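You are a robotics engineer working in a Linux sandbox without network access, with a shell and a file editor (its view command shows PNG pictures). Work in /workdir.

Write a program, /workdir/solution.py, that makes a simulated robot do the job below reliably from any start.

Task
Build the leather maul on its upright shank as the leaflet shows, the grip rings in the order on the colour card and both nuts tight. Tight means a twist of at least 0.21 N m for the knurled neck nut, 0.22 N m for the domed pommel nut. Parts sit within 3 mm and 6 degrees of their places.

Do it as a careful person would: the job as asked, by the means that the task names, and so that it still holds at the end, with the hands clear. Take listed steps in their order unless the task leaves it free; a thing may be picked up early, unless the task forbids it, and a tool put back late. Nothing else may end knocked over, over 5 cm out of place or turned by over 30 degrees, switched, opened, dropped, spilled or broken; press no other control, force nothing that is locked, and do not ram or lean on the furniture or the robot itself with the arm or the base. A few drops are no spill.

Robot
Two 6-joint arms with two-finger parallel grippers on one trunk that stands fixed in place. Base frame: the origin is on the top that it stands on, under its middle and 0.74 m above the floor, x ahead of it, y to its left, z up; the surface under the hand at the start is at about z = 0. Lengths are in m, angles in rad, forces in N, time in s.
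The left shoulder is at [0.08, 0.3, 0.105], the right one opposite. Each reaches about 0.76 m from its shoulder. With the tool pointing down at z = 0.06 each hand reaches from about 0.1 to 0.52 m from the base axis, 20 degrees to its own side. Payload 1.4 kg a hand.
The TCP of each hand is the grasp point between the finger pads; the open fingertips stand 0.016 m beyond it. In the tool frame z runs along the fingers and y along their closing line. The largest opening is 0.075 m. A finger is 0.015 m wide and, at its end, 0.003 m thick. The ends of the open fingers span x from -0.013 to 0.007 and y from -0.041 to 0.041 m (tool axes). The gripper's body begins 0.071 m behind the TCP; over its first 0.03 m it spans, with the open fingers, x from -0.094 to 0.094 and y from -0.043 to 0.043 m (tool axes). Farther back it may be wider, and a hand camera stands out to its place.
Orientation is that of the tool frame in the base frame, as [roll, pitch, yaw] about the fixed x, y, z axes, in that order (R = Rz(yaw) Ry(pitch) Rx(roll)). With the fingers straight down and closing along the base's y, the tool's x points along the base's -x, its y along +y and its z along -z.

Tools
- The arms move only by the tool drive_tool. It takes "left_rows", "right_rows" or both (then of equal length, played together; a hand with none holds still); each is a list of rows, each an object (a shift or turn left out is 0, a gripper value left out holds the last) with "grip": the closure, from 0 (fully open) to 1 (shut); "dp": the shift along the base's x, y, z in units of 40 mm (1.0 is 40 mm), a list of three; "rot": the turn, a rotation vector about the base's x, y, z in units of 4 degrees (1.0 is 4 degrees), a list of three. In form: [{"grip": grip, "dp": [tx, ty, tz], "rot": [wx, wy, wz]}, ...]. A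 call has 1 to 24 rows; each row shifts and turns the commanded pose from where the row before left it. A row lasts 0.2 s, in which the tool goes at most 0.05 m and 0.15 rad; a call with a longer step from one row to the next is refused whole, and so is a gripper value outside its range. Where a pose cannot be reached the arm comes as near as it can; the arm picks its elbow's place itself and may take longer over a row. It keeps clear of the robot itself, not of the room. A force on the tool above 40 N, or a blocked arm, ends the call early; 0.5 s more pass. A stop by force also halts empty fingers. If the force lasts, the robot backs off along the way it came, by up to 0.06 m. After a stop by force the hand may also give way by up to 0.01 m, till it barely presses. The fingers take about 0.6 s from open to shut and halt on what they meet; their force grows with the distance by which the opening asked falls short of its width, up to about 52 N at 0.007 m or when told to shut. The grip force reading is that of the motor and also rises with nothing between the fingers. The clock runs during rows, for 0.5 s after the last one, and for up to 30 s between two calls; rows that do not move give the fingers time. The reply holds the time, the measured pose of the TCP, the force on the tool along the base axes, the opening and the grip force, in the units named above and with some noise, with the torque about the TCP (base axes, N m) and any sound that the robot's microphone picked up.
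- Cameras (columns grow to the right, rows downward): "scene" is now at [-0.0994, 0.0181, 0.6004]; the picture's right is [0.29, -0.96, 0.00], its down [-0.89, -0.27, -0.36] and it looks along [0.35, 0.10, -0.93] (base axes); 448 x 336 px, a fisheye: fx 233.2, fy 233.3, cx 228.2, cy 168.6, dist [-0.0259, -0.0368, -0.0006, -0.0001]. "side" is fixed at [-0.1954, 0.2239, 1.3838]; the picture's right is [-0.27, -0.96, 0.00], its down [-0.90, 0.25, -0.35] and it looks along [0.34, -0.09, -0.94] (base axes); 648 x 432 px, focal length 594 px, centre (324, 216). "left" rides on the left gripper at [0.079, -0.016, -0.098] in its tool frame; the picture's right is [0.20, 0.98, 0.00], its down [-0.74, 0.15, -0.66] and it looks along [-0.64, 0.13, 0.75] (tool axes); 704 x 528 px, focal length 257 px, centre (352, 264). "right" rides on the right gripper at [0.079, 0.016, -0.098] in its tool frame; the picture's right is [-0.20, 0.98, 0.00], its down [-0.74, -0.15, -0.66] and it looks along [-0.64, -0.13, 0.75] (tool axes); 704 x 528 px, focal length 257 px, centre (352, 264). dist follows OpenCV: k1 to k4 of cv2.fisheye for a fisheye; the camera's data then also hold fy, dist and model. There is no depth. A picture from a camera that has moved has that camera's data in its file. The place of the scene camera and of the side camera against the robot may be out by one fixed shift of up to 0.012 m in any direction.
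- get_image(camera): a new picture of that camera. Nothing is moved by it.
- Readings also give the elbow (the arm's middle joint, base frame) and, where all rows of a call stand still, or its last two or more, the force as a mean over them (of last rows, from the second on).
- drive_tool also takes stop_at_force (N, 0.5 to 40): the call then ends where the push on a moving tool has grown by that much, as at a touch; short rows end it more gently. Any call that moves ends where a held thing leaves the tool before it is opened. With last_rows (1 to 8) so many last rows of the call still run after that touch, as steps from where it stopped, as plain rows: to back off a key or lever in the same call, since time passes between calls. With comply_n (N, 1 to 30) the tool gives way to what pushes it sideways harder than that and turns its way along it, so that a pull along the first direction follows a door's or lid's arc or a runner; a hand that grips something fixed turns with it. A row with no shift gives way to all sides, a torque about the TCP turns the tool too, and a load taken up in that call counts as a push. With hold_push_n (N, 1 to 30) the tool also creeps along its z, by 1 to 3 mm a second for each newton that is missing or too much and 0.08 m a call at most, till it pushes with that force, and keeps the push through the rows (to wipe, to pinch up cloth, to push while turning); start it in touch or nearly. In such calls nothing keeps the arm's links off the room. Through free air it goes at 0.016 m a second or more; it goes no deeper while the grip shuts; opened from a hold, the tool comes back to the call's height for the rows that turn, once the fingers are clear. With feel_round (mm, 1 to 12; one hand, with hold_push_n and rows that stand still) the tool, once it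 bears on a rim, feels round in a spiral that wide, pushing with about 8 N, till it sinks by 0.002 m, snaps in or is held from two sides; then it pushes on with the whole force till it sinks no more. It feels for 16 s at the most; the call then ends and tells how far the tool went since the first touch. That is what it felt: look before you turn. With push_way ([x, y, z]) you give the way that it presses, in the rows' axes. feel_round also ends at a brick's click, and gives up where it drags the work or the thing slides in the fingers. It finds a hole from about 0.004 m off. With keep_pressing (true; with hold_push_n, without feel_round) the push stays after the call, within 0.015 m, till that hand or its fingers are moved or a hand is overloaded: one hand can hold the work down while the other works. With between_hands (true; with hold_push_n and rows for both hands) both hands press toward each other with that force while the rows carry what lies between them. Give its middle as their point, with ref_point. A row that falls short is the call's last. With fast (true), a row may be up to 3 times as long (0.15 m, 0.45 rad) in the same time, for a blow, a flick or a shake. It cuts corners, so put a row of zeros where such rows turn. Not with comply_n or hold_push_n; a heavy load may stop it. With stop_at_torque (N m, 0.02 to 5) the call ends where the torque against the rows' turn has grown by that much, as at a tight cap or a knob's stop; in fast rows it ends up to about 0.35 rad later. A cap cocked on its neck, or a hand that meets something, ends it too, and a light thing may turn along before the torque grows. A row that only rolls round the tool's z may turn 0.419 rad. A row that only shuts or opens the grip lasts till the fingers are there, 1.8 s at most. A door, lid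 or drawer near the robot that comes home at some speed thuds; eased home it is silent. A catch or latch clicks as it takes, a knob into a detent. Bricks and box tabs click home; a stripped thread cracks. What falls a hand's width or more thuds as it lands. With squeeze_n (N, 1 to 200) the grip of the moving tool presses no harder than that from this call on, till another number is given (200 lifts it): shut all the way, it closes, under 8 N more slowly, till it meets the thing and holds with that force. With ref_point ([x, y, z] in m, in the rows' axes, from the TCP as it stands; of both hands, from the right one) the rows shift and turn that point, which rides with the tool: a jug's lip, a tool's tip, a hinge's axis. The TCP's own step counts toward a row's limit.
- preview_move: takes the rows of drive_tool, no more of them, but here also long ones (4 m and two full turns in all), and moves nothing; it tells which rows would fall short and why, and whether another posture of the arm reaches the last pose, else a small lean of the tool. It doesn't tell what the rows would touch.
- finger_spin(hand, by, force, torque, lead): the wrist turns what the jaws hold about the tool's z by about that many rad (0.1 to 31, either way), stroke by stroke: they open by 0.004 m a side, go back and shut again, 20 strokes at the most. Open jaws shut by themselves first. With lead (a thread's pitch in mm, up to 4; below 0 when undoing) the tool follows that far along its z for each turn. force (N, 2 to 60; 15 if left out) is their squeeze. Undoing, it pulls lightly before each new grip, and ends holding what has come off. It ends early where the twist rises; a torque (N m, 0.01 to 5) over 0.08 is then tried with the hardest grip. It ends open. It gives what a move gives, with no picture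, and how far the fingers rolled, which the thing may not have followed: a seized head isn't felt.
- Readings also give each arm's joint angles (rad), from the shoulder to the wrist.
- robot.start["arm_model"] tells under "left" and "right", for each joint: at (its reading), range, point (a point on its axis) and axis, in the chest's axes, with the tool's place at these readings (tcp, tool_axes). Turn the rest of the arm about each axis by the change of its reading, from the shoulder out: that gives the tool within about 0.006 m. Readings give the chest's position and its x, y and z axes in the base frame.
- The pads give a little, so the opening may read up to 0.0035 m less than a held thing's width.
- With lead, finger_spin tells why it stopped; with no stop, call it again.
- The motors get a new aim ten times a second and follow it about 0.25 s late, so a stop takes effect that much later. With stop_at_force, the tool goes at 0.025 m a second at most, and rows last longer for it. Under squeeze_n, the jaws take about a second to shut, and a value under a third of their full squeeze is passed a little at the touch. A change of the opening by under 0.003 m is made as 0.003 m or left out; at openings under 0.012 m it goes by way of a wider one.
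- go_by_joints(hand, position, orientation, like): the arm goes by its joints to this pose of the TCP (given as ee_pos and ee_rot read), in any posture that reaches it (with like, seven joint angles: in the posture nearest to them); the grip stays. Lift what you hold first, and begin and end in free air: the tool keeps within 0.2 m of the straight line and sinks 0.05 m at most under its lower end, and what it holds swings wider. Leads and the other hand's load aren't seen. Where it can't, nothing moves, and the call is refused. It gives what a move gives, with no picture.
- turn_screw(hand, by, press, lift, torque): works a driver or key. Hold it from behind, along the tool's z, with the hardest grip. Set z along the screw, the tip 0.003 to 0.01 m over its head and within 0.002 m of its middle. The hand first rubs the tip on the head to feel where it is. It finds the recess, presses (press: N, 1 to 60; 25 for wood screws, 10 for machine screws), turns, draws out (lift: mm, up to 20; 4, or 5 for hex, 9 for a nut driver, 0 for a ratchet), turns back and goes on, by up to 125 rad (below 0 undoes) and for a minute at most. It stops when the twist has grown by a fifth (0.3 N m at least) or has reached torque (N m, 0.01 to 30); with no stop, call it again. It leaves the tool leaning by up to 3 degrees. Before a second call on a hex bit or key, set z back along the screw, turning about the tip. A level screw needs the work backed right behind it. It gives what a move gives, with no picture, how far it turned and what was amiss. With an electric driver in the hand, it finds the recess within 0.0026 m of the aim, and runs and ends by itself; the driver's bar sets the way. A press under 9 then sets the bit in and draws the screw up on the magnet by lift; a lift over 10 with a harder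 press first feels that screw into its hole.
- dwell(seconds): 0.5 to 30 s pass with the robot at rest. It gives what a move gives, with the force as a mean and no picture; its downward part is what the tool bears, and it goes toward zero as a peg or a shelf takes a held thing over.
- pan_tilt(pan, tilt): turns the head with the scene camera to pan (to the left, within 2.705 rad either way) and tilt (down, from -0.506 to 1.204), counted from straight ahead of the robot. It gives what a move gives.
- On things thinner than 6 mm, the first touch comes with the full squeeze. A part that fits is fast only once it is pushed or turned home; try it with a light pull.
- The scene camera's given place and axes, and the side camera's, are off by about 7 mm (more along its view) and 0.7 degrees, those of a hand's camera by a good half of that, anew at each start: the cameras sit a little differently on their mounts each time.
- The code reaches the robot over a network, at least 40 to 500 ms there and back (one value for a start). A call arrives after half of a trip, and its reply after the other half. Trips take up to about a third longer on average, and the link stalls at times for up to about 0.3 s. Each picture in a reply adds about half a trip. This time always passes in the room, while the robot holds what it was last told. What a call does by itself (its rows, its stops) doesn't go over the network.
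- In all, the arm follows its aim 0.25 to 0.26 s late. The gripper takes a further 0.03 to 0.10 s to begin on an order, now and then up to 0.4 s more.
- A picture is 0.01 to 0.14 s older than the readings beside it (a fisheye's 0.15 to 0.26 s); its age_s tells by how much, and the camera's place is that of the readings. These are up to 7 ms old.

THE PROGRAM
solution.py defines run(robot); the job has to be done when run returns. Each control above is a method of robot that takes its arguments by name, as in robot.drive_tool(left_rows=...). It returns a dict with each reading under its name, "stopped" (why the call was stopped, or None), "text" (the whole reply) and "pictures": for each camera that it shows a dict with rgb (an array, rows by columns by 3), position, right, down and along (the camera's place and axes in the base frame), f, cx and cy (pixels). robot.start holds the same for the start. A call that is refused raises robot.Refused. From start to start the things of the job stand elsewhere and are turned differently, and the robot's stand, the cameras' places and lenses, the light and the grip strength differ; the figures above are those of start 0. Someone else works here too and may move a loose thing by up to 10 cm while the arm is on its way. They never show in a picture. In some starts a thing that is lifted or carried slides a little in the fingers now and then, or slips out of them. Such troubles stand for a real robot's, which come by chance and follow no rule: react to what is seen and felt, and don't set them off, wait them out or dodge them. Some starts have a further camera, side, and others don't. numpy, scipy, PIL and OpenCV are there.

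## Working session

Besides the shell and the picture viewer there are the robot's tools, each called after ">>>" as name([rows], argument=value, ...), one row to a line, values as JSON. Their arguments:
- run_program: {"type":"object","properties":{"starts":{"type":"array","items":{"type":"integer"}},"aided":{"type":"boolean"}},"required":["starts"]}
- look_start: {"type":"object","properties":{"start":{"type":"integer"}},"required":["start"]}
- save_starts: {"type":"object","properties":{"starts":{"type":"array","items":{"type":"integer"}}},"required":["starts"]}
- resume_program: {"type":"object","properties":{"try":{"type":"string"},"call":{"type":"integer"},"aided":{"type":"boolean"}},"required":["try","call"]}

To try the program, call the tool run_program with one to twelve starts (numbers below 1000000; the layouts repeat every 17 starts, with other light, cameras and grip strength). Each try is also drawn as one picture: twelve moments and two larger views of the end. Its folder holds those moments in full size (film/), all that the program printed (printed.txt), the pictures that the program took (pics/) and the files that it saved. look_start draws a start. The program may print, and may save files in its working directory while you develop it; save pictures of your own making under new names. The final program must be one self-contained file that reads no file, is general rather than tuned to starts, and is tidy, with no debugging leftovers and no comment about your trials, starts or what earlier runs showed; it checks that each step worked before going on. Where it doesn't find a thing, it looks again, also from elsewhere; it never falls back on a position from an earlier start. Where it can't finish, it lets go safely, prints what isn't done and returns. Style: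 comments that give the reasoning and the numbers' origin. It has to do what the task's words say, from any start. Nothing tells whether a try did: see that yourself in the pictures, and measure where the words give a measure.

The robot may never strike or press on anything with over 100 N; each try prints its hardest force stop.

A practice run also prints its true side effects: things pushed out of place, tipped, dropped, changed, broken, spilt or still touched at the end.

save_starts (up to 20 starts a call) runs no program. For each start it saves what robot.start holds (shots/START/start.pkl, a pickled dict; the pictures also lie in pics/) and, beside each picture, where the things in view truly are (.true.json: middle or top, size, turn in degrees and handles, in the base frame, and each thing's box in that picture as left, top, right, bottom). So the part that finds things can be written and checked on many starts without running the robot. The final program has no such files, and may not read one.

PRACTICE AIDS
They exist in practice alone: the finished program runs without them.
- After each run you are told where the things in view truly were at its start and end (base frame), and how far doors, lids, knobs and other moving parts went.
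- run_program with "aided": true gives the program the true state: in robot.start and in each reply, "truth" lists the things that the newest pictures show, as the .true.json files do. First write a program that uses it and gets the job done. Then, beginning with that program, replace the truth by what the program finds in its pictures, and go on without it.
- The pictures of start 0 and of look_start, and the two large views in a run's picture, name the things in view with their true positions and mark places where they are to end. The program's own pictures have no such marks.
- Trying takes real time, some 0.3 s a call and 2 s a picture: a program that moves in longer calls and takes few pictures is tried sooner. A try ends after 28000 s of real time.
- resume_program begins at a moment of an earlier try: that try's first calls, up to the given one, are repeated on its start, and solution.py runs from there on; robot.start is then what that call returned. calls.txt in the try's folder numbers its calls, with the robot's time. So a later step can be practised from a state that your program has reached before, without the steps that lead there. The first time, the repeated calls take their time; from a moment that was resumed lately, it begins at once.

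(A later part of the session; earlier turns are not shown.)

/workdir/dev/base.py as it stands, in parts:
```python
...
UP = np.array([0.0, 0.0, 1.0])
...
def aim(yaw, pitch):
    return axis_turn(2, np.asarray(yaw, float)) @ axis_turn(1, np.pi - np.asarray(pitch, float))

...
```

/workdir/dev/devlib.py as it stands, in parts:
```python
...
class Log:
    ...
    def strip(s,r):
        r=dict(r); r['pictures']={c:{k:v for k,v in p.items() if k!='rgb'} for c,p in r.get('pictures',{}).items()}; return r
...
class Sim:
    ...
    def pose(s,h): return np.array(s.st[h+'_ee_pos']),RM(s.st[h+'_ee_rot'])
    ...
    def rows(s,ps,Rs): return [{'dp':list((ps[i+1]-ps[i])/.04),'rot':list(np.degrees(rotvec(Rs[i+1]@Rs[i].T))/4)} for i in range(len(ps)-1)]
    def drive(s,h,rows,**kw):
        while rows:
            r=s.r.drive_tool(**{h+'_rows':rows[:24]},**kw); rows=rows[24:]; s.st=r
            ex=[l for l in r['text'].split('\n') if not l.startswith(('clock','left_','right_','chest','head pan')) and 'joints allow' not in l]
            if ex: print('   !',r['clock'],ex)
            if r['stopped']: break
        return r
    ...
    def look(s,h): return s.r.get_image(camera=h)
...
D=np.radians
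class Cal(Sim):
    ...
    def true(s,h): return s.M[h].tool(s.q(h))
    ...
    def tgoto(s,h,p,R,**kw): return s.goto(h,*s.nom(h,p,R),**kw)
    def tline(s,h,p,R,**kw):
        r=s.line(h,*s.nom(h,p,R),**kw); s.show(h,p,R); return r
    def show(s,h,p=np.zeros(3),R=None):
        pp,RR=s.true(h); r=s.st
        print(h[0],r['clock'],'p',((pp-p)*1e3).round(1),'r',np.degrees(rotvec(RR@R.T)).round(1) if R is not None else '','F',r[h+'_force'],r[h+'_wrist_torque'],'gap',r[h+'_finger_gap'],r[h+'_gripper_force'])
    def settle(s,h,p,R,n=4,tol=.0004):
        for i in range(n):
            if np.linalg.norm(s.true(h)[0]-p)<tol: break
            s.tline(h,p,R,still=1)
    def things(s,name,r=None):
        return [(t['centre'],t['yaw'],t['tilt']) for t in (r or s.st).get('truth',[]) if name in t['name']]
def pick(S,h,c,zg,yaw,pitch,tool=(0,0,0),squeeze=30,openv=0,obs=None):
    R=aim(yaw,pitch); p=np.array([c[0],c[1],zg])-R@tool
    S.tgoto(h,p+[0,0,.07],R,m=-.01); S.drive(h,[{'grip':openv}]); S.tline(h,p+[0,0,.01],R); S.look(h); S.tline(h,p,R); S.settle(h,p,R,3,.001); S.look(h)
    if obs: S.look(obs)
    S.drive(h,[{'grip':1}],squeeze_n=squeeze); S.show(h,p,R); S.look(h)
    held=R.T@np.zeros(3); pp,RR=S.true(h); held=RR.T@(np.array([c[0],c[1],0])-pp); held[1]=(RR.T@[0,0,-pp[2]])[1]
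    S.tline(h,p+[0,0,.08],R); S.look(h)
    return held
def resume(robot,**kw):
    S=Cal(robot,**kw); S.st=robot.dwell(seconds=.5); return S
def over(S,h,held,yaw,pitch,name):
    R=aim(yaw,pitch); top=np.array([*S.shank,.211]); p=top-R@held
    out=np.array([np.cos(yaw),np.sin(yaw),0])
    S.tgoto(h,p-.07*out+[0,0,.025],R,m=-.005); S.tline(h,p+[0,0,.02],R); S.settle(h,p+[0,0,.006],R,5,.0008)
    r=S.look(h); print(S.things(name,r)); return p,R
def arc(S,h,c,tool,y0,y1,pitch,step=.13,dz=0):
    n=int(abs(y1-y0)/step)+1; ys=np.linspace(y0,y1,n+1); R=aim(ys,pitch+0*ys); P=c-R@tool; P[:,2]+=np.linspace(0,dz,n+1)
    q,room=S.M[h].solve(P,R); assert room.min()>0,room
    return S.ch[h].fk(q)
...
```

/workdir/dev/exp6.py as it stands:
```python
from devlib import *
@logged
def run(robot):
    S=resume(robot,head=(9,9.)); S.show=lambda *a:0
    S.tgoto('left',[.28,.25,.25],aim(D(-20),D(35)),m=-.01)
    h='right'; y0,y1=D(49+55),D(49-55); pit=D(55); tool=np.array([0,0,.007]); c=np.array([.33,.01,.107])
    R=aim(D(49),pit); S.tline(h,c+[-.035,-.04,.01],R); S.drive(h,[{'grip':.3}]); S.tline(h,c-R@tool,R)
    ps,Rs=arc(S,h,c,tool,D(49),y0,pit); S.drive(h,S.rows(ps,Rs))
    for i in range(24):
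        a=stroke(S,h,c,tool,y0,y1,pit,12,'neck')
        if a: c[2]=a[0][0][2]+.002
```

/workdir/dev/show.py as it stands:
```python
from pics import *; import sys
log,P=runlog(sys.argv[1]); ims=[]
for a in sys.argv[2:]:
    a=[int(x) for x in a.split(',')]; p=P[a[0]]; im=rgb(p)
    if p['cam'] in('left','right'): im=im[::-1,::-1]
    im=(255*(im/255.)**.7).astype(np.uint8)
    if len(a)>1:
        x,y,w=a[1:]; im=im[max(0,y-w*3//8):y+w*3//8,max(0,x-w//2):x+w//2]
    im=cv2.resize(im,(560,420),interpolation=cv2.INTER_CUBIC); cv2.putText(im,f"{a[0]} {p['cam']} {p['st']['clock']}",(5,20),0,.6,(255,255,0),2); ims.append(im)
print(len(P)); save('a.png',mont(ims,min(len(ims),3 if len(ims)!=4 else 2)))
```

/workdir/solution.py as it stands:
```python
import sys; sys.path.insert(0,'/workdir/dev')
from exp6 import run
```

>>> resume_program(try="runs/008_start3", call=100, aided=true)

```text
start 3: the program ran to its end; ended at 496 s after 162 calls; force stops 0; side effects: none; picture: runs/010_start3/film.png
truly, at the start (base frame, m): maul head middle [0.437, 0.109, 0.03], turned -86.0 degrees; wide brass washer middle [0.434, 0.273, 0.004], turned 121.0 degrees; leather grip ring middle [0.345, -0.192, 0.005], turned -80.0 degrees; leather grip ring middle [0.219, 0.285, 0.005], turned -69.0 degrees; leather grip ring middle [0.336, -0.126, 0.005], turned -22.0 degrees; leather grip ring middle [0.229, -0.048, 0.005], turned -139.0 degrees; leather grip ring middle [0.331, 0.337, 0.005], turned 38.0 degrees; leather grip ring middle [0.101, -0.133, 0.005], turned -145.0 degrees; leather grip ring middle [0.496, 0.04, 0.005], turned 71.0 degrees; leather grip ring middle [0.418, -0.286, 0.005], turned -34.0 degrees; leather grip ring middle [0.196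, 0.063, 0.005], turned 82.0 degrees; small brass washer middle [0.241, 0.007, 0.004], turned 3.0 degrees; knurled neck nut middle [0.164, -0.143, 0.007], turned -163.0 degrees; domed pommel nut middle [0.439, -0.199, 0.011], turned 19.0 degrees; leaflet middle [0.599, -0.24, 0.133], turned -90.0 degrees; colour card middle [0.603, 0.175, 0.068], turned -85.0 degrees
truly, at the end (base frame, m): maul head middle [0.33, 0.01, 0.05], turned -109.0 degrees; wide brass washer middle [0.33, 0.01, 0.084], turned 77.0 degrees; leather grip ring middle [0.345, -0.192, 0.005], turned -80.0 degrees; leather grip ring middle [0.219, 0.285, 0.005], turned -69.0 degrees; leather grip ring middle [0.336, -0.126, 0.005], turned -22.0 degrees; leather grip ring middle [0.229, -0.048, 0.005], turned -139.0 degrees; leather grip ring middle [0.331, 0.337, 0.005], turned 38.0 degrees; leather grip ring middle [0.101, -0.133, 0.005], turned -145.0 degrees; leather grip ring middle [0.496, 0.04, 0.005], turned 71.0 degrees; leather grip ring middle [0.418, -0.286, 0.005], turned -34.0 degrees; leather grip ring middle [0.196, 0.063, 0.005], turned 82.0 degrees; small brass washer middle [0.241, 0.007, 0.004], turned 3.0 degrees; knurled neck nut middle [0.33, 0.01, 0.095], turned -133.0 degrees; domed pommel nut middle [0.439, -0.199, 0.011], turned 19.0 degrees; maul shank middle [0.33, 0.01, 0.11], turned -91.0 degrees; colour card middle [0.603, 0.175, 0.068], turned -85.0 degrees
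 [-0.1 -0.3 -0.1] [0.2 0.4 0.8] [-0.9, -2.5, -0.3] [0.05, -0.01, 0.08] 0.032 [([0.33, 0.01, 0.1], -131.0, 0)] [([0.33, 0.01, 0.1], 119.0, 0)] turn 110.0
323.7 (0.032, 10.5) end [-0.5 -0.1  0. ] [-0.   0.3  1. ] [-0.9, -2.4, -0.7] [0.02, 0.0, 0.05] 0.032 [([0.33, 0.01, 0.1], 119.0, 0)] [([0.33, 0.01, 0.099], 10.0, 0)] turn 109.0
336.9 (0.0323, 12.6) end [ 0.3 -0.7  1.5] [ 0.1  0.  -0.2] [-0.8, -2.6, -0.2] [-0.03, 0.02, 0.06] 0.0323 [([0.33, 0.01, 0.099], 10.0, 0)] [([0.33, 0.01, 0.099], -100.0, 0)] turn 110.0
350.0 (0.0323, 9.5) end [ 1.8 -0.6 -0.9] [ 0.2 -0.4  0.1] [0.9, -2.9, -0.2] [-0.05, -0.07, 0.07] 0.0323 [([0.33, 0.01, 0.099], -100.0, 0)] [([0.33, 0.01, 0.098], 151.0, 0)] turn 109.0
365.9 (0.0323, 15.3) end [ 0.  -0.3 -0.7] [0.2 0.1 0.6] [-0.7, -2.2, -0.1] [-0.01, -0.02, 0.07] 0.0323 [([0.33, 0.01, 0.098], 151.0, 0)] [([0.33, 0.01, 0.098], 42.0, 0)] turn 109.0
380.6 (0.0323, 9.2) end [ 0.5 -0.4 -1.2] [ 0.  -0.   0.6] [0.6, -1.8, 0.2] [-0.05, 0.05, 0.03] 0.032 [([0.33, 0.01, 0.098], 42.0, 0)] [([0.33, 0.01, 0.097], -66.0, 0)] turn 108.0
393.6 (0.032, 11.1) end [ 1.5 -0.4  0.9] [ 0.  -0.6 -0.2] [1.4, -3.1, 0.2] [-0.01, 0.03, 0.05] 0.032 [([0.33, 0.01, 0.097], -66.0, 0)] [([0.33, 0.01, 0.097], -175.0, 0)] turn 109.0
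408.0 (0.032, 11.2) end [ 1.5 -0.8 -0.5] [ 0.1 -0.1  0.6] [-1.8, -2.0, 0.1] [0.03, -0.03, 0.04] 0.032 [([0.33, 0.01, 0.096], -175.0, 0)] [([0.33, 0.01, 0.096], 75.0, 0)] turn 110.0
421.0 (0.032, 10.7) end [ 0.8 -0.4  0.4] [-0.1 -0.1 -0. ] [-1.2, -2.4, 0.5] [0.0, 0.0, 0.04] 0.032 [([0.33, 0.01, 0.096], 75.0, 0)] [([0.33, 0.01, 0.095], -36.0, 0)] turn 111.0
434.2 (0.0323, 13.3) end [ 0.1 -0.3  1.8] [-0.4 -0.1  0.1] [0.4, -2.7, -0.5] [-0.03, 0.04, 0.1] 0.032 [([0.33, 0.01, 0.095], -35.0, 0)] [([0.33, 0.01, 0.095], -126.0, 0)] turn 91.0
448.6 (0.0323, 13.1) end [ 1.2 -0.4  0.3] [0.2 0.1 0.7] [-0.2, -2.5, 0.2] [0.0, 0.03, 0.08] 0.0323 [([0.33, 0.01, 0.095], -126.0, 0)] [([0.33, 0.01, 0.095], -132.0, 0)] turn 6.0
461.7 (0.032, 9.9) end [ 1.7 -0.3  1. ] [ 0.2 -0.4 -0.4] [0.0, -2.8, -0.2] [-0.02, 0.02, 0.06] 0.0323 [([0.33, 0.01, 0.095], -131.0, 0)] [([0.33, 0.01, 0.095], -132.0, 0)] turn 1.0
476.3 (0.032, 14.5) end [ 2.  -0.8  1. ] [ 0.4 -0.3  0.5] [0.7, 0.1, 0.2] [-0.08, -0.01, 0.03] 0.0323 [([0.33, 0.01, 0.095], -132.0, 0)] [([0.33, 0.01, 0.095], -133.0, 0)] turn 1.0
489.6 (0.032, 15.6) end [ 0.4 -0.3  1.5] [ 0.  -0.5  0.4] [0.4, -2.3, -0.6] [-0.04, 0.01, 0.09] 0.0323 [([0.33, 0.01, 0.095], -133.0, 0)] [([0.33, 0.01, 0.095], -133.0, 0)] turn 0.0
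```

```bash
cd /workdir/dev; head -n 16 ../runs/010*/printed.txt | cut -c1-200
```

```text
left 155.6 err mm [ 1.4 -0.9 -1. ] deg [-0.08  0.05  0.04] dq [-0.15  0.19  0.18 -0.34 -0.05 -0.21] F [0.0, -0.3, -1.0]
170.6 (0.0327, 8.5) end [ 0.8 -0.5  0.5] [ 0.  -0.3  0.4] [0.3, -2.2, -0.6] [-0.03, -0.03, 0.06] 0.0327 [([0.33, 0.01, 0.106], -123.0, 0)] [([0.33, 0.01, 0.105], 128.0, 0)] turn 109.0
183.7 (0.032, 12.1) end [ 1.8 -0.7 -0.1] [ 0.1 -0.2  0.3] [2.1, -2.0, 0.9] [-0.01, 0.03, 0.08] 0.0323 [([0.33, 0.01, 0.105], 127.0, 0)] [([0.33, 0.01, 0.105], 18.0, 0)] turn 109.0
198.2 (0.0323, 12.8) end [-0.4 -0.1 -1.5] [0.1 0.5 0.6] [0.6, -1.8, -0.2] [-0.01, 0.04, 0.04] 0.0323 [([0.33, 0.01, 0.104], 18.0, 0)] [([0.33, 0.01, 0.104], -91.0, 0)] turn 109.0
213.2 (0.032, 9.1) end [ 1.2 -0.4  0.6] [-0.1 -0.1  0.1] [1.0, -3.5, 0.1] [-0.06, 0.01, 0.04] 0.032 [([0.33, 0.01, 0.104], -91.0, 0)] [([0.33, 0.01, 0.103], 161.0, 0)] turn 108.0
227.8 (0.032, 10.1) end [ 0.  -0.6 -0.8] [0.4 0.6 0.6] [-1.1, -2.1, -0.6] [-0.02, -0.06, 0.09] 0.032 [([0.33, 0.01, 0.103], 161.0, 0)] [([0.33, 0.01, 0.103], 52.0, 0)] turn 109.0
240.8 (0.0323, 12.3) end [ 0.  -0.2 -0.6] [ 0.3 -0.  -0.1] [0.7, -1.4, 0.1] [0.03, 0.04, 0.05] 0.0323 [([0.33, 0.01, 0.103], 52.0, 0)] [([0.33, 0.01, 0.102], -58.0, 0)] turn 110.0
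253.9 (0.0323, 9.0) end [-0.  -0.3  1.2] [ 0.2 -0.   0.4] [0.6, -2.5, 0.6] [-0.01, -0.02, 0.05] 0.0323 [([0.33, 0.01, 0.102], -58.0, 0)] [([0.33, 0.01, 0.102], -167.0, 0)] turn 109.0
267.0 (0.0323, 12.1) end [ 0.8 -0.6  1.4] [0.2 0.1 0.4] [-0.6, -2.5, 0.2] [-0.04, 0.01, 0.06] 0.0323 [([0.33, 0.01, 0.102], -167.0, 0)] [([0.33, 0.01, 0.101], 84.0, 0)] turn 109.0
281.6 (0.0323, 8.5) end [ 1.4 -1.4 -0.7] [-0.1  0.1  0.8] [-0.3, -1.3, -0.3] [-0.04, -0.03, 0.04] 0.0323 [([0.33, 0.01, 0.101], 84.0, 0)] [([0.33, 0.01, 0.101], -24.0, 0)] turn 108.0
294.8 (0.0323, 10.2) end [ 1.6 -0.3  0.9] [-0.2 -0.3 -0.5] [1.4, 1.3, 0.0] [0.01, 0.07, 0.03] 0.032 [([0.33, 0.01, 0.101], -24.0, 0)] [([0.33, 0.01, 0.1], -131.0, 0)] turn 107.0
309.1 (0.032, 10.5) end [-0.1 -0.3 -0.1] [0.2 0.4 0.8] [-0.9, -2.5, -0.3] [0.05, -0.01, 0.08] 0.032 [([0.33, 0.01, 0.1], -131.0, 0)] [([0.33, 0.01, 0.1], 119.0, 0)] turn 110.0
323.7 (0.032, 10.5) end [-0.5 -0.1  0. ] [-0.   0.3  1. ] [-0.9, -2.4, -0.7] [0.02, 0.0, 0.05] 0.032 [([0.33, 0.01, 0.1], 119.0, 0)] [([0.33, 0.01, 0.099], 10.0, 0)] turn 109.0
336.9 (0.0323, 12.6) end [ 0.3 -0.7  1.5] [ 0.1  0.  -0.2] [-0.8, -2.6, -0.2] [-0.03, 0.02, 0.06] 0.0323 [([0.33, 0.01, 0.099], 10.0, 0)] [([0.33, 0.01, 0.099], -100.0, 0)] turn 110.0
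350.0 (0.0323, 9.5) end [ 1.8 -0.6 -0.9] [ 0.2 -0.4  0.1] [0.9, -2.9, -0.2] [-0.05, -0.07, 0.07] 0.0323 [([0.33, 0.01, 0.099], -100.0, 0)] [([0.33, 0.01, 0.098], 151.0, 0)] turn 109.0
365.9 (0.0323, 15.3) end [ 0.  -0.3 -0.7] [0.2 0.1 0.6] [-0.7, -2.2, -0.1] [-0.01, -0.02, 0.07] 0.0323 [([0.33, 0.01, 0.098], 151.0, 0)] [([0.33, 0.01, 0.098], 42.0, 0)] turn 109.0
```

```bash
cd /workdir/dev; cat > exp7.py <<'E'
from devlib import *
@logged
def run(robot):
    S=resume(robot,head=(9,9.)); S.show=lambda *a:0
    h='right'; pit=D(55); tool=np.array([0,0,.007]); c=np.array([.33,.01,.097]); y=D(104)
    ps,Rs=arc(S,h,c,tool,y,D(70),pit); S.drive(h,S.rows(ps,Rs))
    for sq in (12,20,30,40,200):
        y=D(70); S.settle(h,c-aim(y,pit)@tool,aim(y,pit),3,.001)
        S.drive(h,[{'grip':1}],squeeze_n=sq); print('SQ',sq,S.st[h+'_gripper_force'],S.st[h+'_finger_gap'])
        for k in range(6):
            ps,Rs=arc(S,h,c,tool,y,y-D(4),pit); y-=D(4); r=S.drive(h,S.rows(ps,Rs)); pp,RR=S.true(h); t1=r[h+'_wrist_torque'][2]
            lag=np.degrees(np.arctan2(RR[1,2],RR[0,2])-y); r2=robot.dwell(seconds=.5) if k==5 else r
            print(' lag %.1f'%lag,r[h+'_force'],r[h+'_wrist_torque'],r2[h+'_wrist_torque'][2],[(a[1]) for a in S.things('neck',S.look(h))] if k%2 else '')
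        S.drive(h,[{'grip':.36}]); ps,Rs=arc(S,h,c,tool,y,D(70),pit); ps[0],Rs[0]=S.pose(h); S.drive(h,S.rows(ps,Rs)); r=S.look(h); print(S.things('neck',r),S.things('shank',r))
E
sed -i 's/exp6/exp7/' ../solution.py
```

```text
(no output)
```

>>> resume_program(try="runs/010_start3", call=262, aided=true)

```text
start 3: the program ran to its end; ended at 596 s after 80 calls; force stops 0; side effects: none; picture: runs/011_start3/film.png
truly, at the start (base frame, m): maul head middle [0.437, 0.109, 0.03], turned -86.0 degrees; wide brass washer middle [0.434, 0.273, 0.004], turned 121.0 degrees; leather grip ring middle [0.345, -0.192, 0.005], turned -80.0 degrees; leather grip ring middle [0.219, 0.285, 0.005], turned -69.0 degrees; leather grip ring middle [0.336, -0.126, 0.005], turned -22.0 degrees; leather grip ring middle [0.229, -0.048, 0.005], turned -139.0 degrees; leather grip ring middle [0.331, 0.337, 0.005], turned 38.0 degrees; leather grip ring middle [0.101, -0.133, 0.005], turned -145.0 degrees; leather grip ring middle [0.496, 0.04, 0.005], turned 71.0 degrees; leather grip ring middle [0.418, -0.286, 0.005], turned -34.0 degrees; leather grip ring middle [0.196, 0.063, 0.005], turned 82.0 degrees; small brass washer middle [0.241, 0.007, 0.004], turned 3.0 degrees; knurled neck nut middle [0.164, -0.143, 0.007], turned -163.0 degrees; domed pommel nut middle [0.439, -0.199, 0.011], turned 19.0 degrees; leaflet middle [0.599, -0.24, 0.133], turned -90.0 degrees; colour card middle [0.603, 0.175, 0.068], turned -85.0 degrees
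truly, at the end (base frame, m): maul head middle [0.33, 0.01, 0.05], turned -110.0 degrees; wide brass washer middle [0.33, 0.01, 0.084], turned 75.0 degrees; leather grip ring middle [0.345, -0.192, 0.005], turned -80.0 degrees; leather grip ring middle [0.219, 0.285, 0.005], turned -69.0 degrees; leather grip ring middle [0.336, -0.126, 0.005], turned -22.0 degrees; leather grip ring middle [0.229, -0.048, 0.005], turned -139.0 degrees; leather grip ring middle [0.331, 0.337, 0.005], turned 38.0 degrees; leather grip ring middle [0.101, -0.133, 0.005], turned -145.0 degrees; leather grip ring middle [0.496, 0.04, 0.005], turned 71.0 degrees; leather grip ring middle [0.418, -0.286, 0.005], turned -34.0 degrees; leather grip ring middle [0.196, 0.063, 0.005], turned 82.0 degrees; small brass washer middle [0.241, 0.007, 0.004], turned 3.0 degrees; knurled neck nut middle [0.33, 0.01, 0.095], turned -142.0 degrees; domed pommel nut middle [0.439, -0.199, 0.011], turned 19.0 degrees; maul shank middle [0.33, 0.01, 0.11], turned -91.0 degrees; colour card middle [0.603, 0.175, 0.068], turned -85.0 degrees
SQ 12 14.1 0.032
 lag 0.6 [1.4, 0.9, -0.1] [0.02, 0.01, 0.09] 0.09 
 lag -0.0 [1.4, 1.3, 0.1] [0.0, 0.01, 0.09] 0.09 [-133.0]
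 lag 0.5 [3.6, 3.2, 0.9] [0.06, 0.13, 0.15] 0.15 
 lag 0.9 [1.7, 0.4, -0.4] [0.02, -0.01, 0.15] 0.15 [-134.0]
 lag 0.7 [-0.7, -1.3, 0.4] [0.0, -0.12, 0.23] 0.23 
 lag 0.5 [0.7, 0.2, -0.2] [-0.02, 0.05, 0.13] 0.12 [-134.0]
[([0.33, 0.01, 0.095], -134.0, 0)] [([0.33, 0.01, 0.11], -91.0, 0)]
SQ 20 16.1 0.032
 lag 0.9 [0.1, -0.2, 0.5] [0.0, 0.02, 0.12] 0.12 
 lag 1.0 [0.2, -1.3, 2.6] [-0.09, -0.07, 0.08] 0.08 [-134.0]
 lag 1.2 [1.0, 0.5, -0.4] [0.01, 0.05, 0.14] 0.14 
 lag 1.3 [1.2, 0.0, 2.1] [-0.07, 0.04, 0.12] 0.12 [-134.0]
 lag 1.5 [0.8, 1.0, 1.5] [-0.01, 0.02, 0.18] 0.18 
 lag 1.5 [1.3, 1.0, 0.4] [0.04, 0.02, 0.15] 0.15 [-134.0]
[([0.33, 0.01, 0.095], -134.0, 0)] [([0.33, 0.01, 0.11], -91.0, 0)]
SQ 30 25.4 0.032
 lag 1.9 [1.3, 0.2, 0.5] [-0.02, -0.05, 0.17] 0.17 
 lag 1.4 [-0.1, -0.8, 2.8] [-0.05, -0.04, 0.18] 0.18 [-134.0]
 lag 1.6 [2.8, 0.8, 0.6] [0.02, 0.05, 0.19] 0.19 
 lag 1.9 [2.3, 0.3, 0.7] [0.03, -0.02, 0.26] 0.26 [-136.0]
 lag 1.9 [3.9, 1.5, -0.6] [0.04, 0.01, 0.34] 0.34 
 lag 1.7 [1.7, 0.7, 0.1] [-0.01, 0.05, 0.3] 0.21 [-138.0]
[([0.33, 0.01, 0.095], -138.0, 0)] [([0.33, 0.01, 0.11], -91.0, 0)]
SQ 40 32.1 0.0317
 lag 1.1 [0.9, -1.2, 1.9] [0.04, 0.09, 0.2] 0.2 
 lag 1.3 [1.7, 0.4, 0.4] [0.0, 0.1, 0.28] 0.28 [-139.0]
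 lag 1.6 [0.9, 0.6, 0.2] [-0.03, 0.01, 0.18] 0.18 
 lag 1.5 [2.3, 1.8, 0.3] [-0.05, -0.09, 0.3] 0.3 [-139.0]
 lag 1.8 [1.5, -0.1, 1.0] [0.0, 0.06, 0.29] 0.29 
 lag 1.5 [3.1, 0.8, 0.4] [0.05, 0.11, 0.46] 0.29 [-139.0]
[([0.33, 0.01, 0.095], -139.0, 0)] [([0.33, 0.01, 0.11], -91.0, 0)]
SQ 200 53.7 0.0314
 lag 2.0 [0.0, -2.5, 2.5] [-0.04, 0.05, 0.52] 0.52 
 lag 2.0 [0.6, -2.0, 1.5] [0.01, 0.09, 0.4] 0.4 [-141.0]
 lag 1.3 [2.0, 0.0, 1.3] [0.01, 0.1, 0.34] 0.34 
 lag 1.3 [1.7, 0.2, 1.1] [0.01, 0.11, 0.22] 0.22 [-141.0]
 lag 1.8 [1.5, -0.2, 1.5] [-0.02, 0.08, 0.32] 0.32 
 lag 2.1 [2.0, 0.9, 1.5] [0.03, 0.03, 0.4] 0.35 [-142.0]
[([0.33, 0.01, 0.095], -142.0, 0)] [([0.33, 0.01, 0.11], -91.0, 0)]
```

```bash
cd /workdir/dev
cat > exp8.py <<'E'
from devlib import *
@logged
def run(robot):
    S=resume(robot,head=(9,9.)); sh=S.show; S.show=lambda *a:0
    h='right'; pit=D(55); tool=np.array([0,0,.007]); c=np.array([.33,.01,.097])
    for rep in range(6):
        y=D(70); S.settle(h,c-aim(y,pit)@tool,aim(y,pit),3,.001)
        S.drive(h,[{'grip':1}],squeeze_n=200); T=[]
        for k in range(4):
            ps,Rs=arc(S,h,c,tool,y,y-D(14),pit,step=.13 if rep<3 else .03); y-=D(14); r=S.drive(h,S.rows(ps,Rs)); T.append(r[h+'_wrist_torque'][2])
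        S.drive(h,[{'grip':.36}]); ps,Rs=arc(S,h,c,tool,y,D(70),pit); ps[0],Rs[0]=S.pose(h); S.drive(h,S.rows(ps,Rs)); r=S.look(h); print(T,S.things('neck',r),S.things('shank',r))
    S.tline(h,c+[-.03,-.07,.03],aim(D(65),pit)); S.tgoto(h,[.25,-.2,.2],aim(D(20),D(30)),m=-.01)
    S.tgoto('left',[.25,.12,.22],aim(D(-47),D(40)),m=-.01)
    S.show=sh
    held=pick(S,h,(.345,-.192),.002,D(20),D(30),tool=np.array([0,0,.015]),openv=.3,squeeze=25)
    p,R=over(S,h,held,D(49),D(30),'neck'); S.look('left')
E
sed -i 's/exp7/exp8/' ../solution.py
```

```text
(no output)
```

>>> resume_program(try="runs/011_start3", call=342, aided=true)

```text
start 3: the program ran to its end; ended at 737 s after 82 calls; force stops 0; side effects: maul ring is still touched; picture: runs/012_start3/film.png
truly, at the start (base frame, m): maul head middle [0.437, 0.109, 0.03], turned -86.0 degrees; wide brass washer middle [0.434, 0.273, 0.004], turned 121.0 degrees; leather grip ring middle [0.345, -0.192, 0.005], turned -80.0 degrees; leather grip ring middle [0.219, 0.285, 0.005], turned -69.0 degrees; leather grip ring middle [0.336, -0.126, 0.005], turned -22.0 degrees; leather grip ring middle [0.229, -0.048, 0.005], turned -139.0 degrees; leather grip ring middle [0.331, 0.337, 0.005], turned 38.0 degrees; leather grip ring middle [0.101, -0.133, 0.005], turned -145.0 degrees; leather grip ring middle [0.496, 0.04, 0.005], turned 71.0 degrees; leather grip ring middle [0.418, -0.286, 0.005], turned -34.0 degrees; leather grip ring middle [0.196, 0.063, 0.005], turned 82.0 degrees; small brass washer middle [0.241, 0.007, 0.004], turned 3.0 degrees; knurled neck nut middle [0.164, -0.143, 0.007], turned -163.0 degrees; domed pommel nut middle [0.439, -0.199, 0.011], turned 19.0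 degrees; leaflet middle [0.599, -0.24, 0.133], turned -90.0 degrees; colour card middle [0.603, 0.175, 0.068], turned -85.0 degrees
truly, at the end (base frame, m): maul head middle [0.33, 0.01, 0.05], turned -111.0 degrees; wide brass washer middle [0.33, 0.01, 0.084], turned 73.0 degrees; leather grip ring middle [0.328, 0.009, 0.223], turned -51.0 degrees; leather grip ring middle [0.219, 0.285, 0.005], turned -69.0 degrees; leather grip ring middle [0.336, -0.126, 0.005], turned -22.0 degrees; leather grip ring middle [0.229, -0.048, 0.005], turned -139.0 degrees; leather grip ring middle [0.331, 0.337, 0.005], turned 38.0 degrees; leather grip ring middle [0.101, -0.133, 0.005], turned -145.0 degrees; leather grip ring middle [0.496, 0.04, 0.005], turned 71.0 degrees; leather grip ring middle [0.418, -0.286, 0.005], turned -34.0 degrees; leather grip ring middle [0.196, 0.063, 0.005], turned 82.0 degrees; small brass washer middle [0.241, 0.007, 0.004], turned 3.0 degrees; knurled neck nut middle [0.33, 0.01, 0.095], turned -148.0 degrees; domed pommel nut middle [0.439, -0.199, 0.011], turned 19.0 degrees; maul shank middle [0.33, 0.01, 0.11], turned -91.0 degrees; colour card middle [0.603, 0.175, 0.068], turned -85.0 degrees
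[0.32, 0.47, 0.26, 0.31] [([0.33, 0.01, 0.095], -142.0, 0)] [([0.33, 0.01, 0.11], -91.0, 0)]
[0.32, 0.44, 0.33, 0.33] [([0.33, 0.01, 0.095], -143.0, 0)] [([0.33, 0.01, 0.11], -91.0, 0)]
[0.4, 0.38, 0.26, 0.54] [([0.33, 0.01, 0.095], -144.0, 0)] [([0.33, 0.01, 0.11], -91.0, 0)]
[0.36, 0.44, 0.31, 0.59] [([0.33, 0.01, 0.095], -145.0, 0)] [([0.33, 0.01, 0.11], -91.0, 0)]
[0.4, 0.46, 0.37, 0.59] [([0.33, 0.01, 0.095], -147.0, 0)] [([0.33, 0.01, 0.11], -91.0, 0)]
[0.45, 0.53, 0.36, 0.46] [([0.33, 0.01, 0.095], -148.0, 0)] [([0.33, 0.01, 0.11], -91.0, 0)]
right 706.5 err mm [-1.2 -1.2 -2.6] deg [-0.15  0.21  0.33] dq [-0.17 -0.31  0.73 -0.19 -0.19 -0.47] F [-0.1, -0.2, -1.0]
left 708.8 err mm [1.4 0.5 0.2] deg [-0.07 -0.23 -0.05] dq [ 0.36 -0.06  0.11 -0.26  0.21  0.37] F [-0.1, -0.2, -0.5]
right 711.0 err mm [-1.4 -1.3  0.4] deg [ 0.28 -0.09 -0.62] dq [-0.23 -0.55  0.43 -0.06 -0.04  0.46] F [1.2, 1.0, 0.9]
r 714.3 p [-0.5 -0.2  0.6] r [ 0.1 -0.2 -0.2] F [0.0, 0.7, 0.4] [-0.03, 0.0, -0.01] gap 0.0525 0.1
r 716.4 p [-0.4 -0.5 -0.4] r [-0.1  0.3 -0. ] F [0.1, -0.1, 2.8] [-0.06, -0.02, -0.03] gap 0.0525 0.1
r 719.5 p [ 0.5 -0.9 -0.6] r [-0.1  0.1  0.2] F [0.4, 1.0, 0.8] [0.01, 0.01, 0.0] gap 0.0307 21.2
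r 722.6 p [-1.6 -0.7 -1.4] r [-0.2  0.4  0.2] F [-0.1, 0.0, -0.1] [-0.03, -0.04, -0.01] gap 0.0307 20.9
right 725.9 err mm [1.6 1.6 0.3] deg [ 0.04 -0.03 -0.1 ] dq [-0.01  0.5  -0.61  0.06  0.04  0.09] F [-0.1, -0.6, -1.5]
r 727.9 p [-0.4  0.3  1.2] r [ 0.1  0.1 -0. ] F [-0.9, -1.0, -0.9] [-0.03, 0.02, 0.01] gap 0.0307 20.8
r 729.3 p [ 0.6  0.3 -2.8] r [-0.3  0.4 -0.1] F [0.1, 0.6, 0.7] [0.0, 0.01, 0.0] gap 0.0307 21.3
r 730.6 p [-0.4 -0.9  0.1] r [ 0.1 -0.1  0.1] F [0.7, -0.4, 0.0] [0.0, 0.01, 0.0] gap 0.0307 21.3
r 732.2 p [-0.5 -0.3  1.2] r [ 0.2 -0.3  0.2] F [-0.5, -1.2, -0.6] [0.01, 0.0, 0.01] gap 0.0307 21.4
r 733.6 p [ 0.1 -0.8  1.3] r [ 0.2 -0.3  0. ] F [0.0, 0.0, -0.7] [-0.02, -0.03, -0.03] gap 0.0307 20.9
r 735.0 p [-0.5 -0.8  0.8] r [-0.  -0.1  0.1] F [-1.0, 0.0, -0.4] [0.0, -0.01, -0.01] gap 0.0307 20.7
[([0.33, 0.01, 0.095], -148.0, 0)]
```

```bash
cd /workdir/dev; tail -1 ../runs/012*/calls.txt; python3 show.py 012 -5,352,280,200 -4,352,280,200 -2,352,280,200
```

```text
424 736.2 s get_image
12
```

View /workdir/view/a.png

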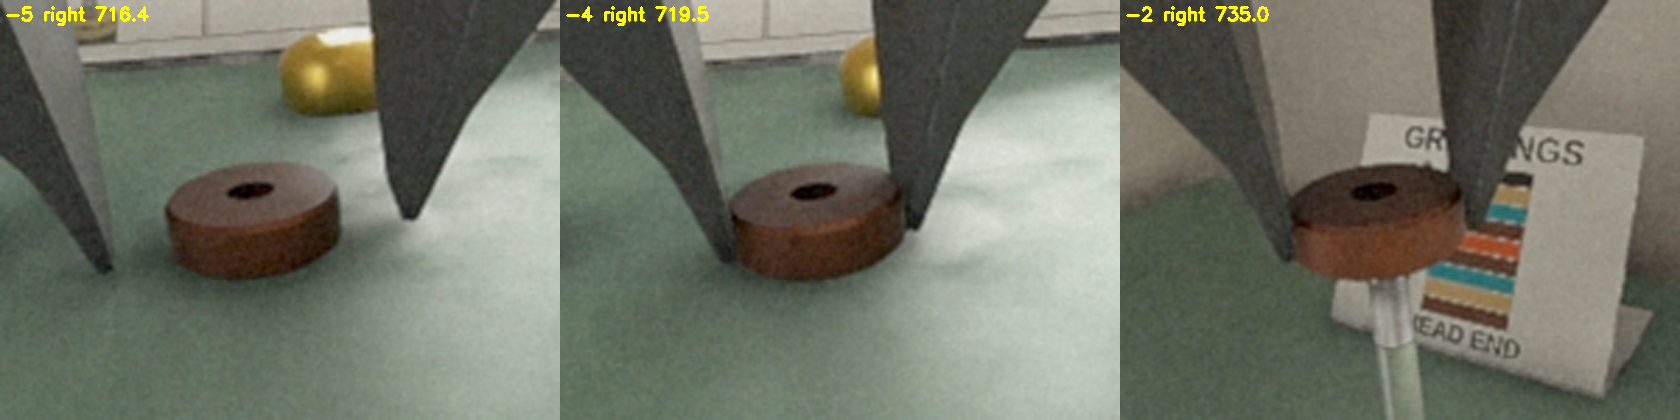

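```bash
cd /workdir/dev
cat > exp9.py <<'E'
from devlib import *
@logged
def run(robot):
    S=resume(robot,head=(9,9.)); S.show=lambda *a:0
    h='right'; p,R=S.true(h); R=aim(D(49),D(30)); p=p+[.002,.001,-.002]; out=np.array([np.cos(D(49)),np.sin(D(49)),0]); side=np.cross(UP,out); B=np.array([out,side,UP])
    def ring():
        r=S.look(h); return [(np.round((np.array(c)-[.33,.01,.216])@B.T*1e3,1),t) for c,y,t in S.things('ring',r) if c[2]>.1],[t for c,y,t in S.things('shank',r)]
    for a,b in [(0,0),(1,0),(-1,0),(0,1),(0,-1),(2,0),(-2,0),(0,2),(0,-2),(3,0),(-3,0)]:
        t=p+out*a/1e3+side*b/1e3
        for i in range(8):
            e=B@(S.true(h)[0]-t)
            if np.hypot(*e[:2])<.0005 and abs(e[2])<.0015: break
            S.tline(h,t,R)
        o=[(B@(S.true(h)[0]-p)*1e3).round(1)]
        for k in range(2):
            r=S.drive(h,[{'dp':[0,0,-.04]}]*5); o+=[(B@(S.true(h)[0]-p)*1e3).round(1),(B@r[h+'_force']).round(0)]
        print((a,b),*o,*ring())
        S.drive(h,[{'dp':[0,0,.1]}]*4)
    print(ring())
E
sed -i 's/exp8/exp9/' ../solution.py
```

```text
(no output)
```

>>> resume_program(try="runs/012_start3", call=424, aided=true)

```text
start 3: the program ran to its end; ended at 871 s after 89 calls; force stops 0; side effects: maul ring is still touched; picture: runs/013_start3/film.png
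truly, at the start (base frame, m): maul head middle [0.437, 0.109, 0.03], turned -86.0 degrees; wide brass washer middle [0.434, 0.273, 0.004], turned 121.0 degrees; leather grip ring middle [0.345, -0.192, 0.005], turned -80.0 degrees; leather grip ring middle [0.219, 0.285, 0.005], turned -69.0 degrees; leather grip ring middle [0.336, -0.126, 0.005], turned -22.0 degrees; leather grip ring middle [0.229, -0.048, 0.005], turned -139.0 degrees; leather grip ring middle [0.331, 0.337, 0.005], turned 38.0 degrees; leather grip ring middle [0.101, -0.133, 0.005], turned -145.0 degrees; leather grip ring middle [0.496, 0.04, 0.005], turned 71.0 degrees; leather grip ring middle [0.418, -0.286, 0.005], turned -34.0 degrees; leather grip ring middle [0.196, 0.063, 0.005], turned 82.0 degrees; small brass washer middle [0.241, 0.007, 0.004], turned 3.0 degrees; knurled neck nut middle [0.164, -0.143, 0.007], turned -163.0 degrees; domed pommel nut middle [0.439, -0.199, 0.011], turned 19.0 degrees; leaflet middle [0.599, -0.24, 0.133], turned -90.0 degrees; colour card middle [0.603, 0.175, 0.068], turned -85.0 degrees
truly, at the end (base frame, m): maul head middle [0.33, 0.01, 0.05], turned -111.0 degrees; wide brass washer middle [0.33, 0.01, 0.084], turned 73.0 degrees; leather grip ring middle [0.328, 0.008, 0.224], turned -52.0 degrees; leather grip ring middle [0.219, 0.285, 0.005], turned -69.0 degrees; leather grip ring middle [0.336, -0.126, 0.005], turned -22.0 degrees; leather grip ring middle [0.229, -0.048, 0.005], turned -139.0 degrees; leather grip ring middle [0.331, 0.337, 0.005], turned 38.0 degrees; leather grip ring middle [0.101, -0.133, 0.005], turned -145.0 degrees; leather grip ring middle [0.496, 0.04, 0.005], turned 71.0 degrees; leather grip ring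 middle [0.418, -0.286, 0.005], turned -34.0 degrees; leather grip ring middle [0.196, 0.063, 0.005], turned 82.0 degrees; small brass washer middle [0.241, 0.007, 0.004], turned 3.0 degrees; knurled neck nut middle [0.33, 0.01, 0.095], turned -147.0 degrees; domed pommel nut middle [0.439, -0.199, 0.011], turned 19.0 degrees; maul shank middle [0.33, 0.01, 0.11], turned -91.0 degrees; colour card middle [0.603, 0.175, 0.068], turned -85.0 degrees
(0, 0) [ 0.4 -0.2 -0.2] [  0.5   0.1 -10.3] [3. 0. 2.] [  0.7  -0.4 -18. ] [1. 0. 1.] [(array([  0.8,   0.7, -13. ]), 0)] [0]
(1, 0) [0.7 0.1 0.3] [ 0.9  0.3 -5.9] [ 1. -1.  2.] [  0.5  -0.6 -16.8] [-1.  1. -0.] [(array([  0.8,   0.7, -12. ]), 0)] [0]
(-1, 0) [-1.1  0.2  0. ] [-0.7 -0.9 -8.4] [ 2. -0.  1.] [ -0.5  -1.1 -16. ] [1. 1. 1.] [(array([  0.,   0., -11.]), 0)] [0]
(0, 1) [-0.3  0.6  0.8] [-0.9  1.1 -9.7] [ 2. -0.  2.] [ -0.6   0.6 -17.1] [ 1. -1.  1.] [(array([ -0.7,   0.8, -12. ]), 1)] [0]
(0, -1) [-0.2 -0.6 -0.9] [  0.7  -0.5 -10.5] [-1. -0. -1.] [  0.7  -1.1 -19. ] [1. 0. 0.] [(array([  0.7,  -0.8, -14. ]), 0)] [0]
(2, 0) [ 2.4 -0.2 -0.9] [ 2.4 -0.  -4.5] [-1. -1.  1.] [ 2.7  0.3 -4.7] [0. 0. 4.] [(array([ 3.5, -1. ,  1. ]), 2)] [0]
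(-2, 0) [-2.1  0.3  0.5] [-1.  -0.1 -7.6] [ 1. -0.  0.] [ -0.8  -0.8 -15.7] [1. 0. 1.] [(array([ -0.8,  -0.7, -11. ]), 0)] [0]
(0, 2) [0.2 2.4 0.3] [ 0.2  2.3 -5.5] [ 2. -0.  4.] [ -0.6   1.9 -15.6] [ 4. -1.  2.] [(array([ -0.7,   0.8, -11. ]), 0)] [0]
(0, -2) [-0.2 -2.  -1. ] [ 0.8 -2.3 -5.5] [-1. -0. -0.] [ -0.3  -1.5 -12.6] [0. 0. 2.] [(array([-0.1, -1.4, -8. ]), 1)] [0]
(3, 0) [ 2.5 -0.   1. ] [ 1.5  0.1 -5.3] [ 2. -0.  1.] [  0.6   0.1 -13.2] [-1.  0. -1.] [(array([ 0.7, -0.8, -8. ]), 0)] [0]
(-3, 0) [-2.9 -0.3 -0.3] [-1.3 -0.4 -6.9] [1. 0. 1.] [ -1.2  -0.2 -14.6] [ 1. -0.  1.] [(array([ -0.7,   0.8, -10. ]), 1)] [0]
([(array([-2.8,  0.2,  8. ]), 1)], [0])
```

```bash
cd /workdir/dev
cat > exp10.py <<'E'
from devlib import *
@logged
def run(robot):
    S=resume(robot,head=(9,9.)); sh=S.show; S.show=lambda *a:0
    h='right'; p,R=S.true(h); R=aim(D(49),D(30)); p=p+[.002,.001,-.002]
    S.settle(h,p,R,6,.0007); S.drive(h,[{'dp':[0,0,-.04]}]*12); S.tline(h,p+[0,0,-.06],R,step=.008); S.drive(h,[{'grip':.3}]); S.tline(h,p+[-.04,-.045,-.03],R)
    S.tgoto('left',[.26,.16,.22],aim(D(-47),D(45)),m=-.01)
    held=pick(S,h,(.439,-.199),.002,D(15),D(30),tool=np.array([0,0,.015]),openv=.25,squeeze=30)
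    held=held+aim(0,D(30)).T@[-.0015,0,0]
    p,R=over(S,h,held,D(49),D(30),'pommel'); S.look('left'); c=np.array([.33,.01,.217])
    ps,Rs=arc(S,h,c,held,D(49),D(49+42),D(30)); S.drive(h,S.rows(ps,Rs)); R=aim(D(91),D(30)); S.settle(h,c-R@held,R,6,.0008); print(S.things('pommel',S.look(h)))
    S.show=sh
    for i in range(4):
        S.drive(h,[{'dp':[0,0,-.04]}]*2); S.show(h,c-R@held,R); print(S.things('pommel',S.look(h)))
    c[2]=.21
    for a,b in((91,70),(70,49),(49,28),(28,7)):
        ps,Rs=arc(S,h,c,held,D(a),D(b),D(30)); S.drive(h,S.rows(ps,Rs)); R=aim(D(b),D(30)); S.show(h,c-R@held,R); print(S.things('pommel',S.look(h)))
    S.look('left')
    for i in range(4):
        S.drive(h,[{'dp':[0,0,.04]}]*2); S.show(h,c-R@held,R); print(S.things('pommel',S.look(h)),S.things('shank',S.look(h)))
E
sed -i 's/exp9/exp10/' ../solution.py
```

```text
(no output)
```

>>> resume_program(try="runs/012_start3", call=424, aided=true)

```text
start 3: the program crashed; ended at 779 s after 26 calls; force stops 0; side effects: maul pommel is still touched; picture: runs/014_start3/film.png
truly, at the start (base frame, m): maul head middle [0.437, 0.109, 0.03], turned -86.0 degrees; wide brass washer middle [0.434, 0.273, 0.004], turned 121.0 degrees; leather grip ring middle [0.345, -0.192, 0.005], turned -80.0 degrees; leather grip ring middle [0.219, 0.285, 0.005], turned -69.0 degrees; leather grip ring middle [0.336, -0.126, 0.005], turned -22.0 degrees; leather grip ring middle [0.229, -0.048, 0.005], turned -139.0 degrees; leather grip ring middle [0.331, 0.337, 0.005], turned 38.0 degrees; leather grip ring middle [0.101, -0.133, 0.005], turned -145.0 degrees; leather grip ring middle [0.496, 0.04, 0.005], turned 71.0 degrees; leather grip ring middle [0.418, -0.286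, 0.005], turned -34.0 degrees; leather grip ring middle [0.196, 0.063, 0.005], turned 82.0 degrees; small brass washer middle [0.241, 0.007, 0.004], turned 3.0 degrees; knurled neck nut middle [0.164, -0.143, 0.007], turned -163.0 degrees; domed pommel nut middle [0.439, -0.199, 0.011], turned 19.0 degrees; leaflet middle [0.599, -0.24, 0.133], turned -90.0 degrees; colour card middle [0.603, 0.175, 0.068], turned -85.0 degrees
truly, at the end (base frame, m): maul head middle [0.33, 0.01, 0.05], turned -111.0 degrees; wide brass washer middle [0.33, 0.01, 0.084], turned 73.0 degrees; leather grip ring middle [0.33, 0.01, 0.107], turned -51.0 degrees; leather grip ring middle [0.219, 0.285, 0.005], turned -69.0 degrees; leather grip ring middle [0.336, -0.126, 0.005], turned -22.0 degrees; leather grip ring middle [0.229, -0.048, 0.005], turned -139.0 degrees; leather grip ring middle [0.331, 0.337, 0.005], turned 38.0 degrees; leather grip ring middle [0.101, -0.133, 0.005], turned -145.0 degrees; leather grip ring middle [0.496, 0.04, 0.005], turned 71.0 degrees; leather grip ring middle [0.418, -0.286, 0.005], turned -34.0 degrees; leather grip ring middle [0.196, 0.063, 0.005], turned 82.0 degrees; small brass washer middle [0.241, 0.007, 0.004], turned 3.0 degrees; knurled neck nut middle [0.33, 0.01, 0.095], turned -148.0 degrees; domed pommel nut middle [0.328, 0.01, 0.229], turned 53.0 degrees; maul shank middle [0.33, 0.01, 0.11], turned -91.0 degrees; colour card middle [0.603, 0.175, 0.068], turned -85.0 degrees
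left 750.0 err mm [1.  0.6 3.1] deg [0.26 0.17 0.25] dq [ 0.09  0.63 -1.19  0.83 -0.21 -0.01] F [-1.5, -1.1, 1.4]
right 752.6 err mm [-1.7 -1.1  4.3] deg [ 0.1  -0.18  0.26] dq [-0.16 -0.74 -0.04  0.58 -0.23 -0.36] F [1.1, 0.0, 0.9]
right 768.0 err mm [ 7.4 -2.6 -0.1] deg [ 0.25  0.26 -0.32] dq [-1.52  0.74 -0.8   0.08 -0.86 -0.91] F [1.4, 1.1, -1.0]
[([0.328, 0.011, 0.229], 53.0, 0)]
Traceback (most recent call last):
  File "/workdir/dev/devlib.py", line 18, in run
    try: fn(L)
         ~~^^^
  File "/workdir/dev/exp10.py", line 11, in run
    ps,Rs=arc(S,h,c,held,D(49),D(49+42),D(30)); S.drive(h,S.rows(ps,Rs)); R=aim(D(91),D(30)); S.settle(h,c-R@held,R,6,.0008); print(S.things('pommel',S.look(h)))
          ~~~^^^^^^^^^^^^^^^^^^^^^^^^^^^^^^^^^
  File "/workdir/dev/devlib.py", line 111, in arc
    q,room=S.M[h].solve(P,R); assert room.min()>0,room
                                     ^^^^^^^^^^^^
AssertionError: [ 0.22  0.21  0.19  0.15  0.1   0.04 -0.04]
```

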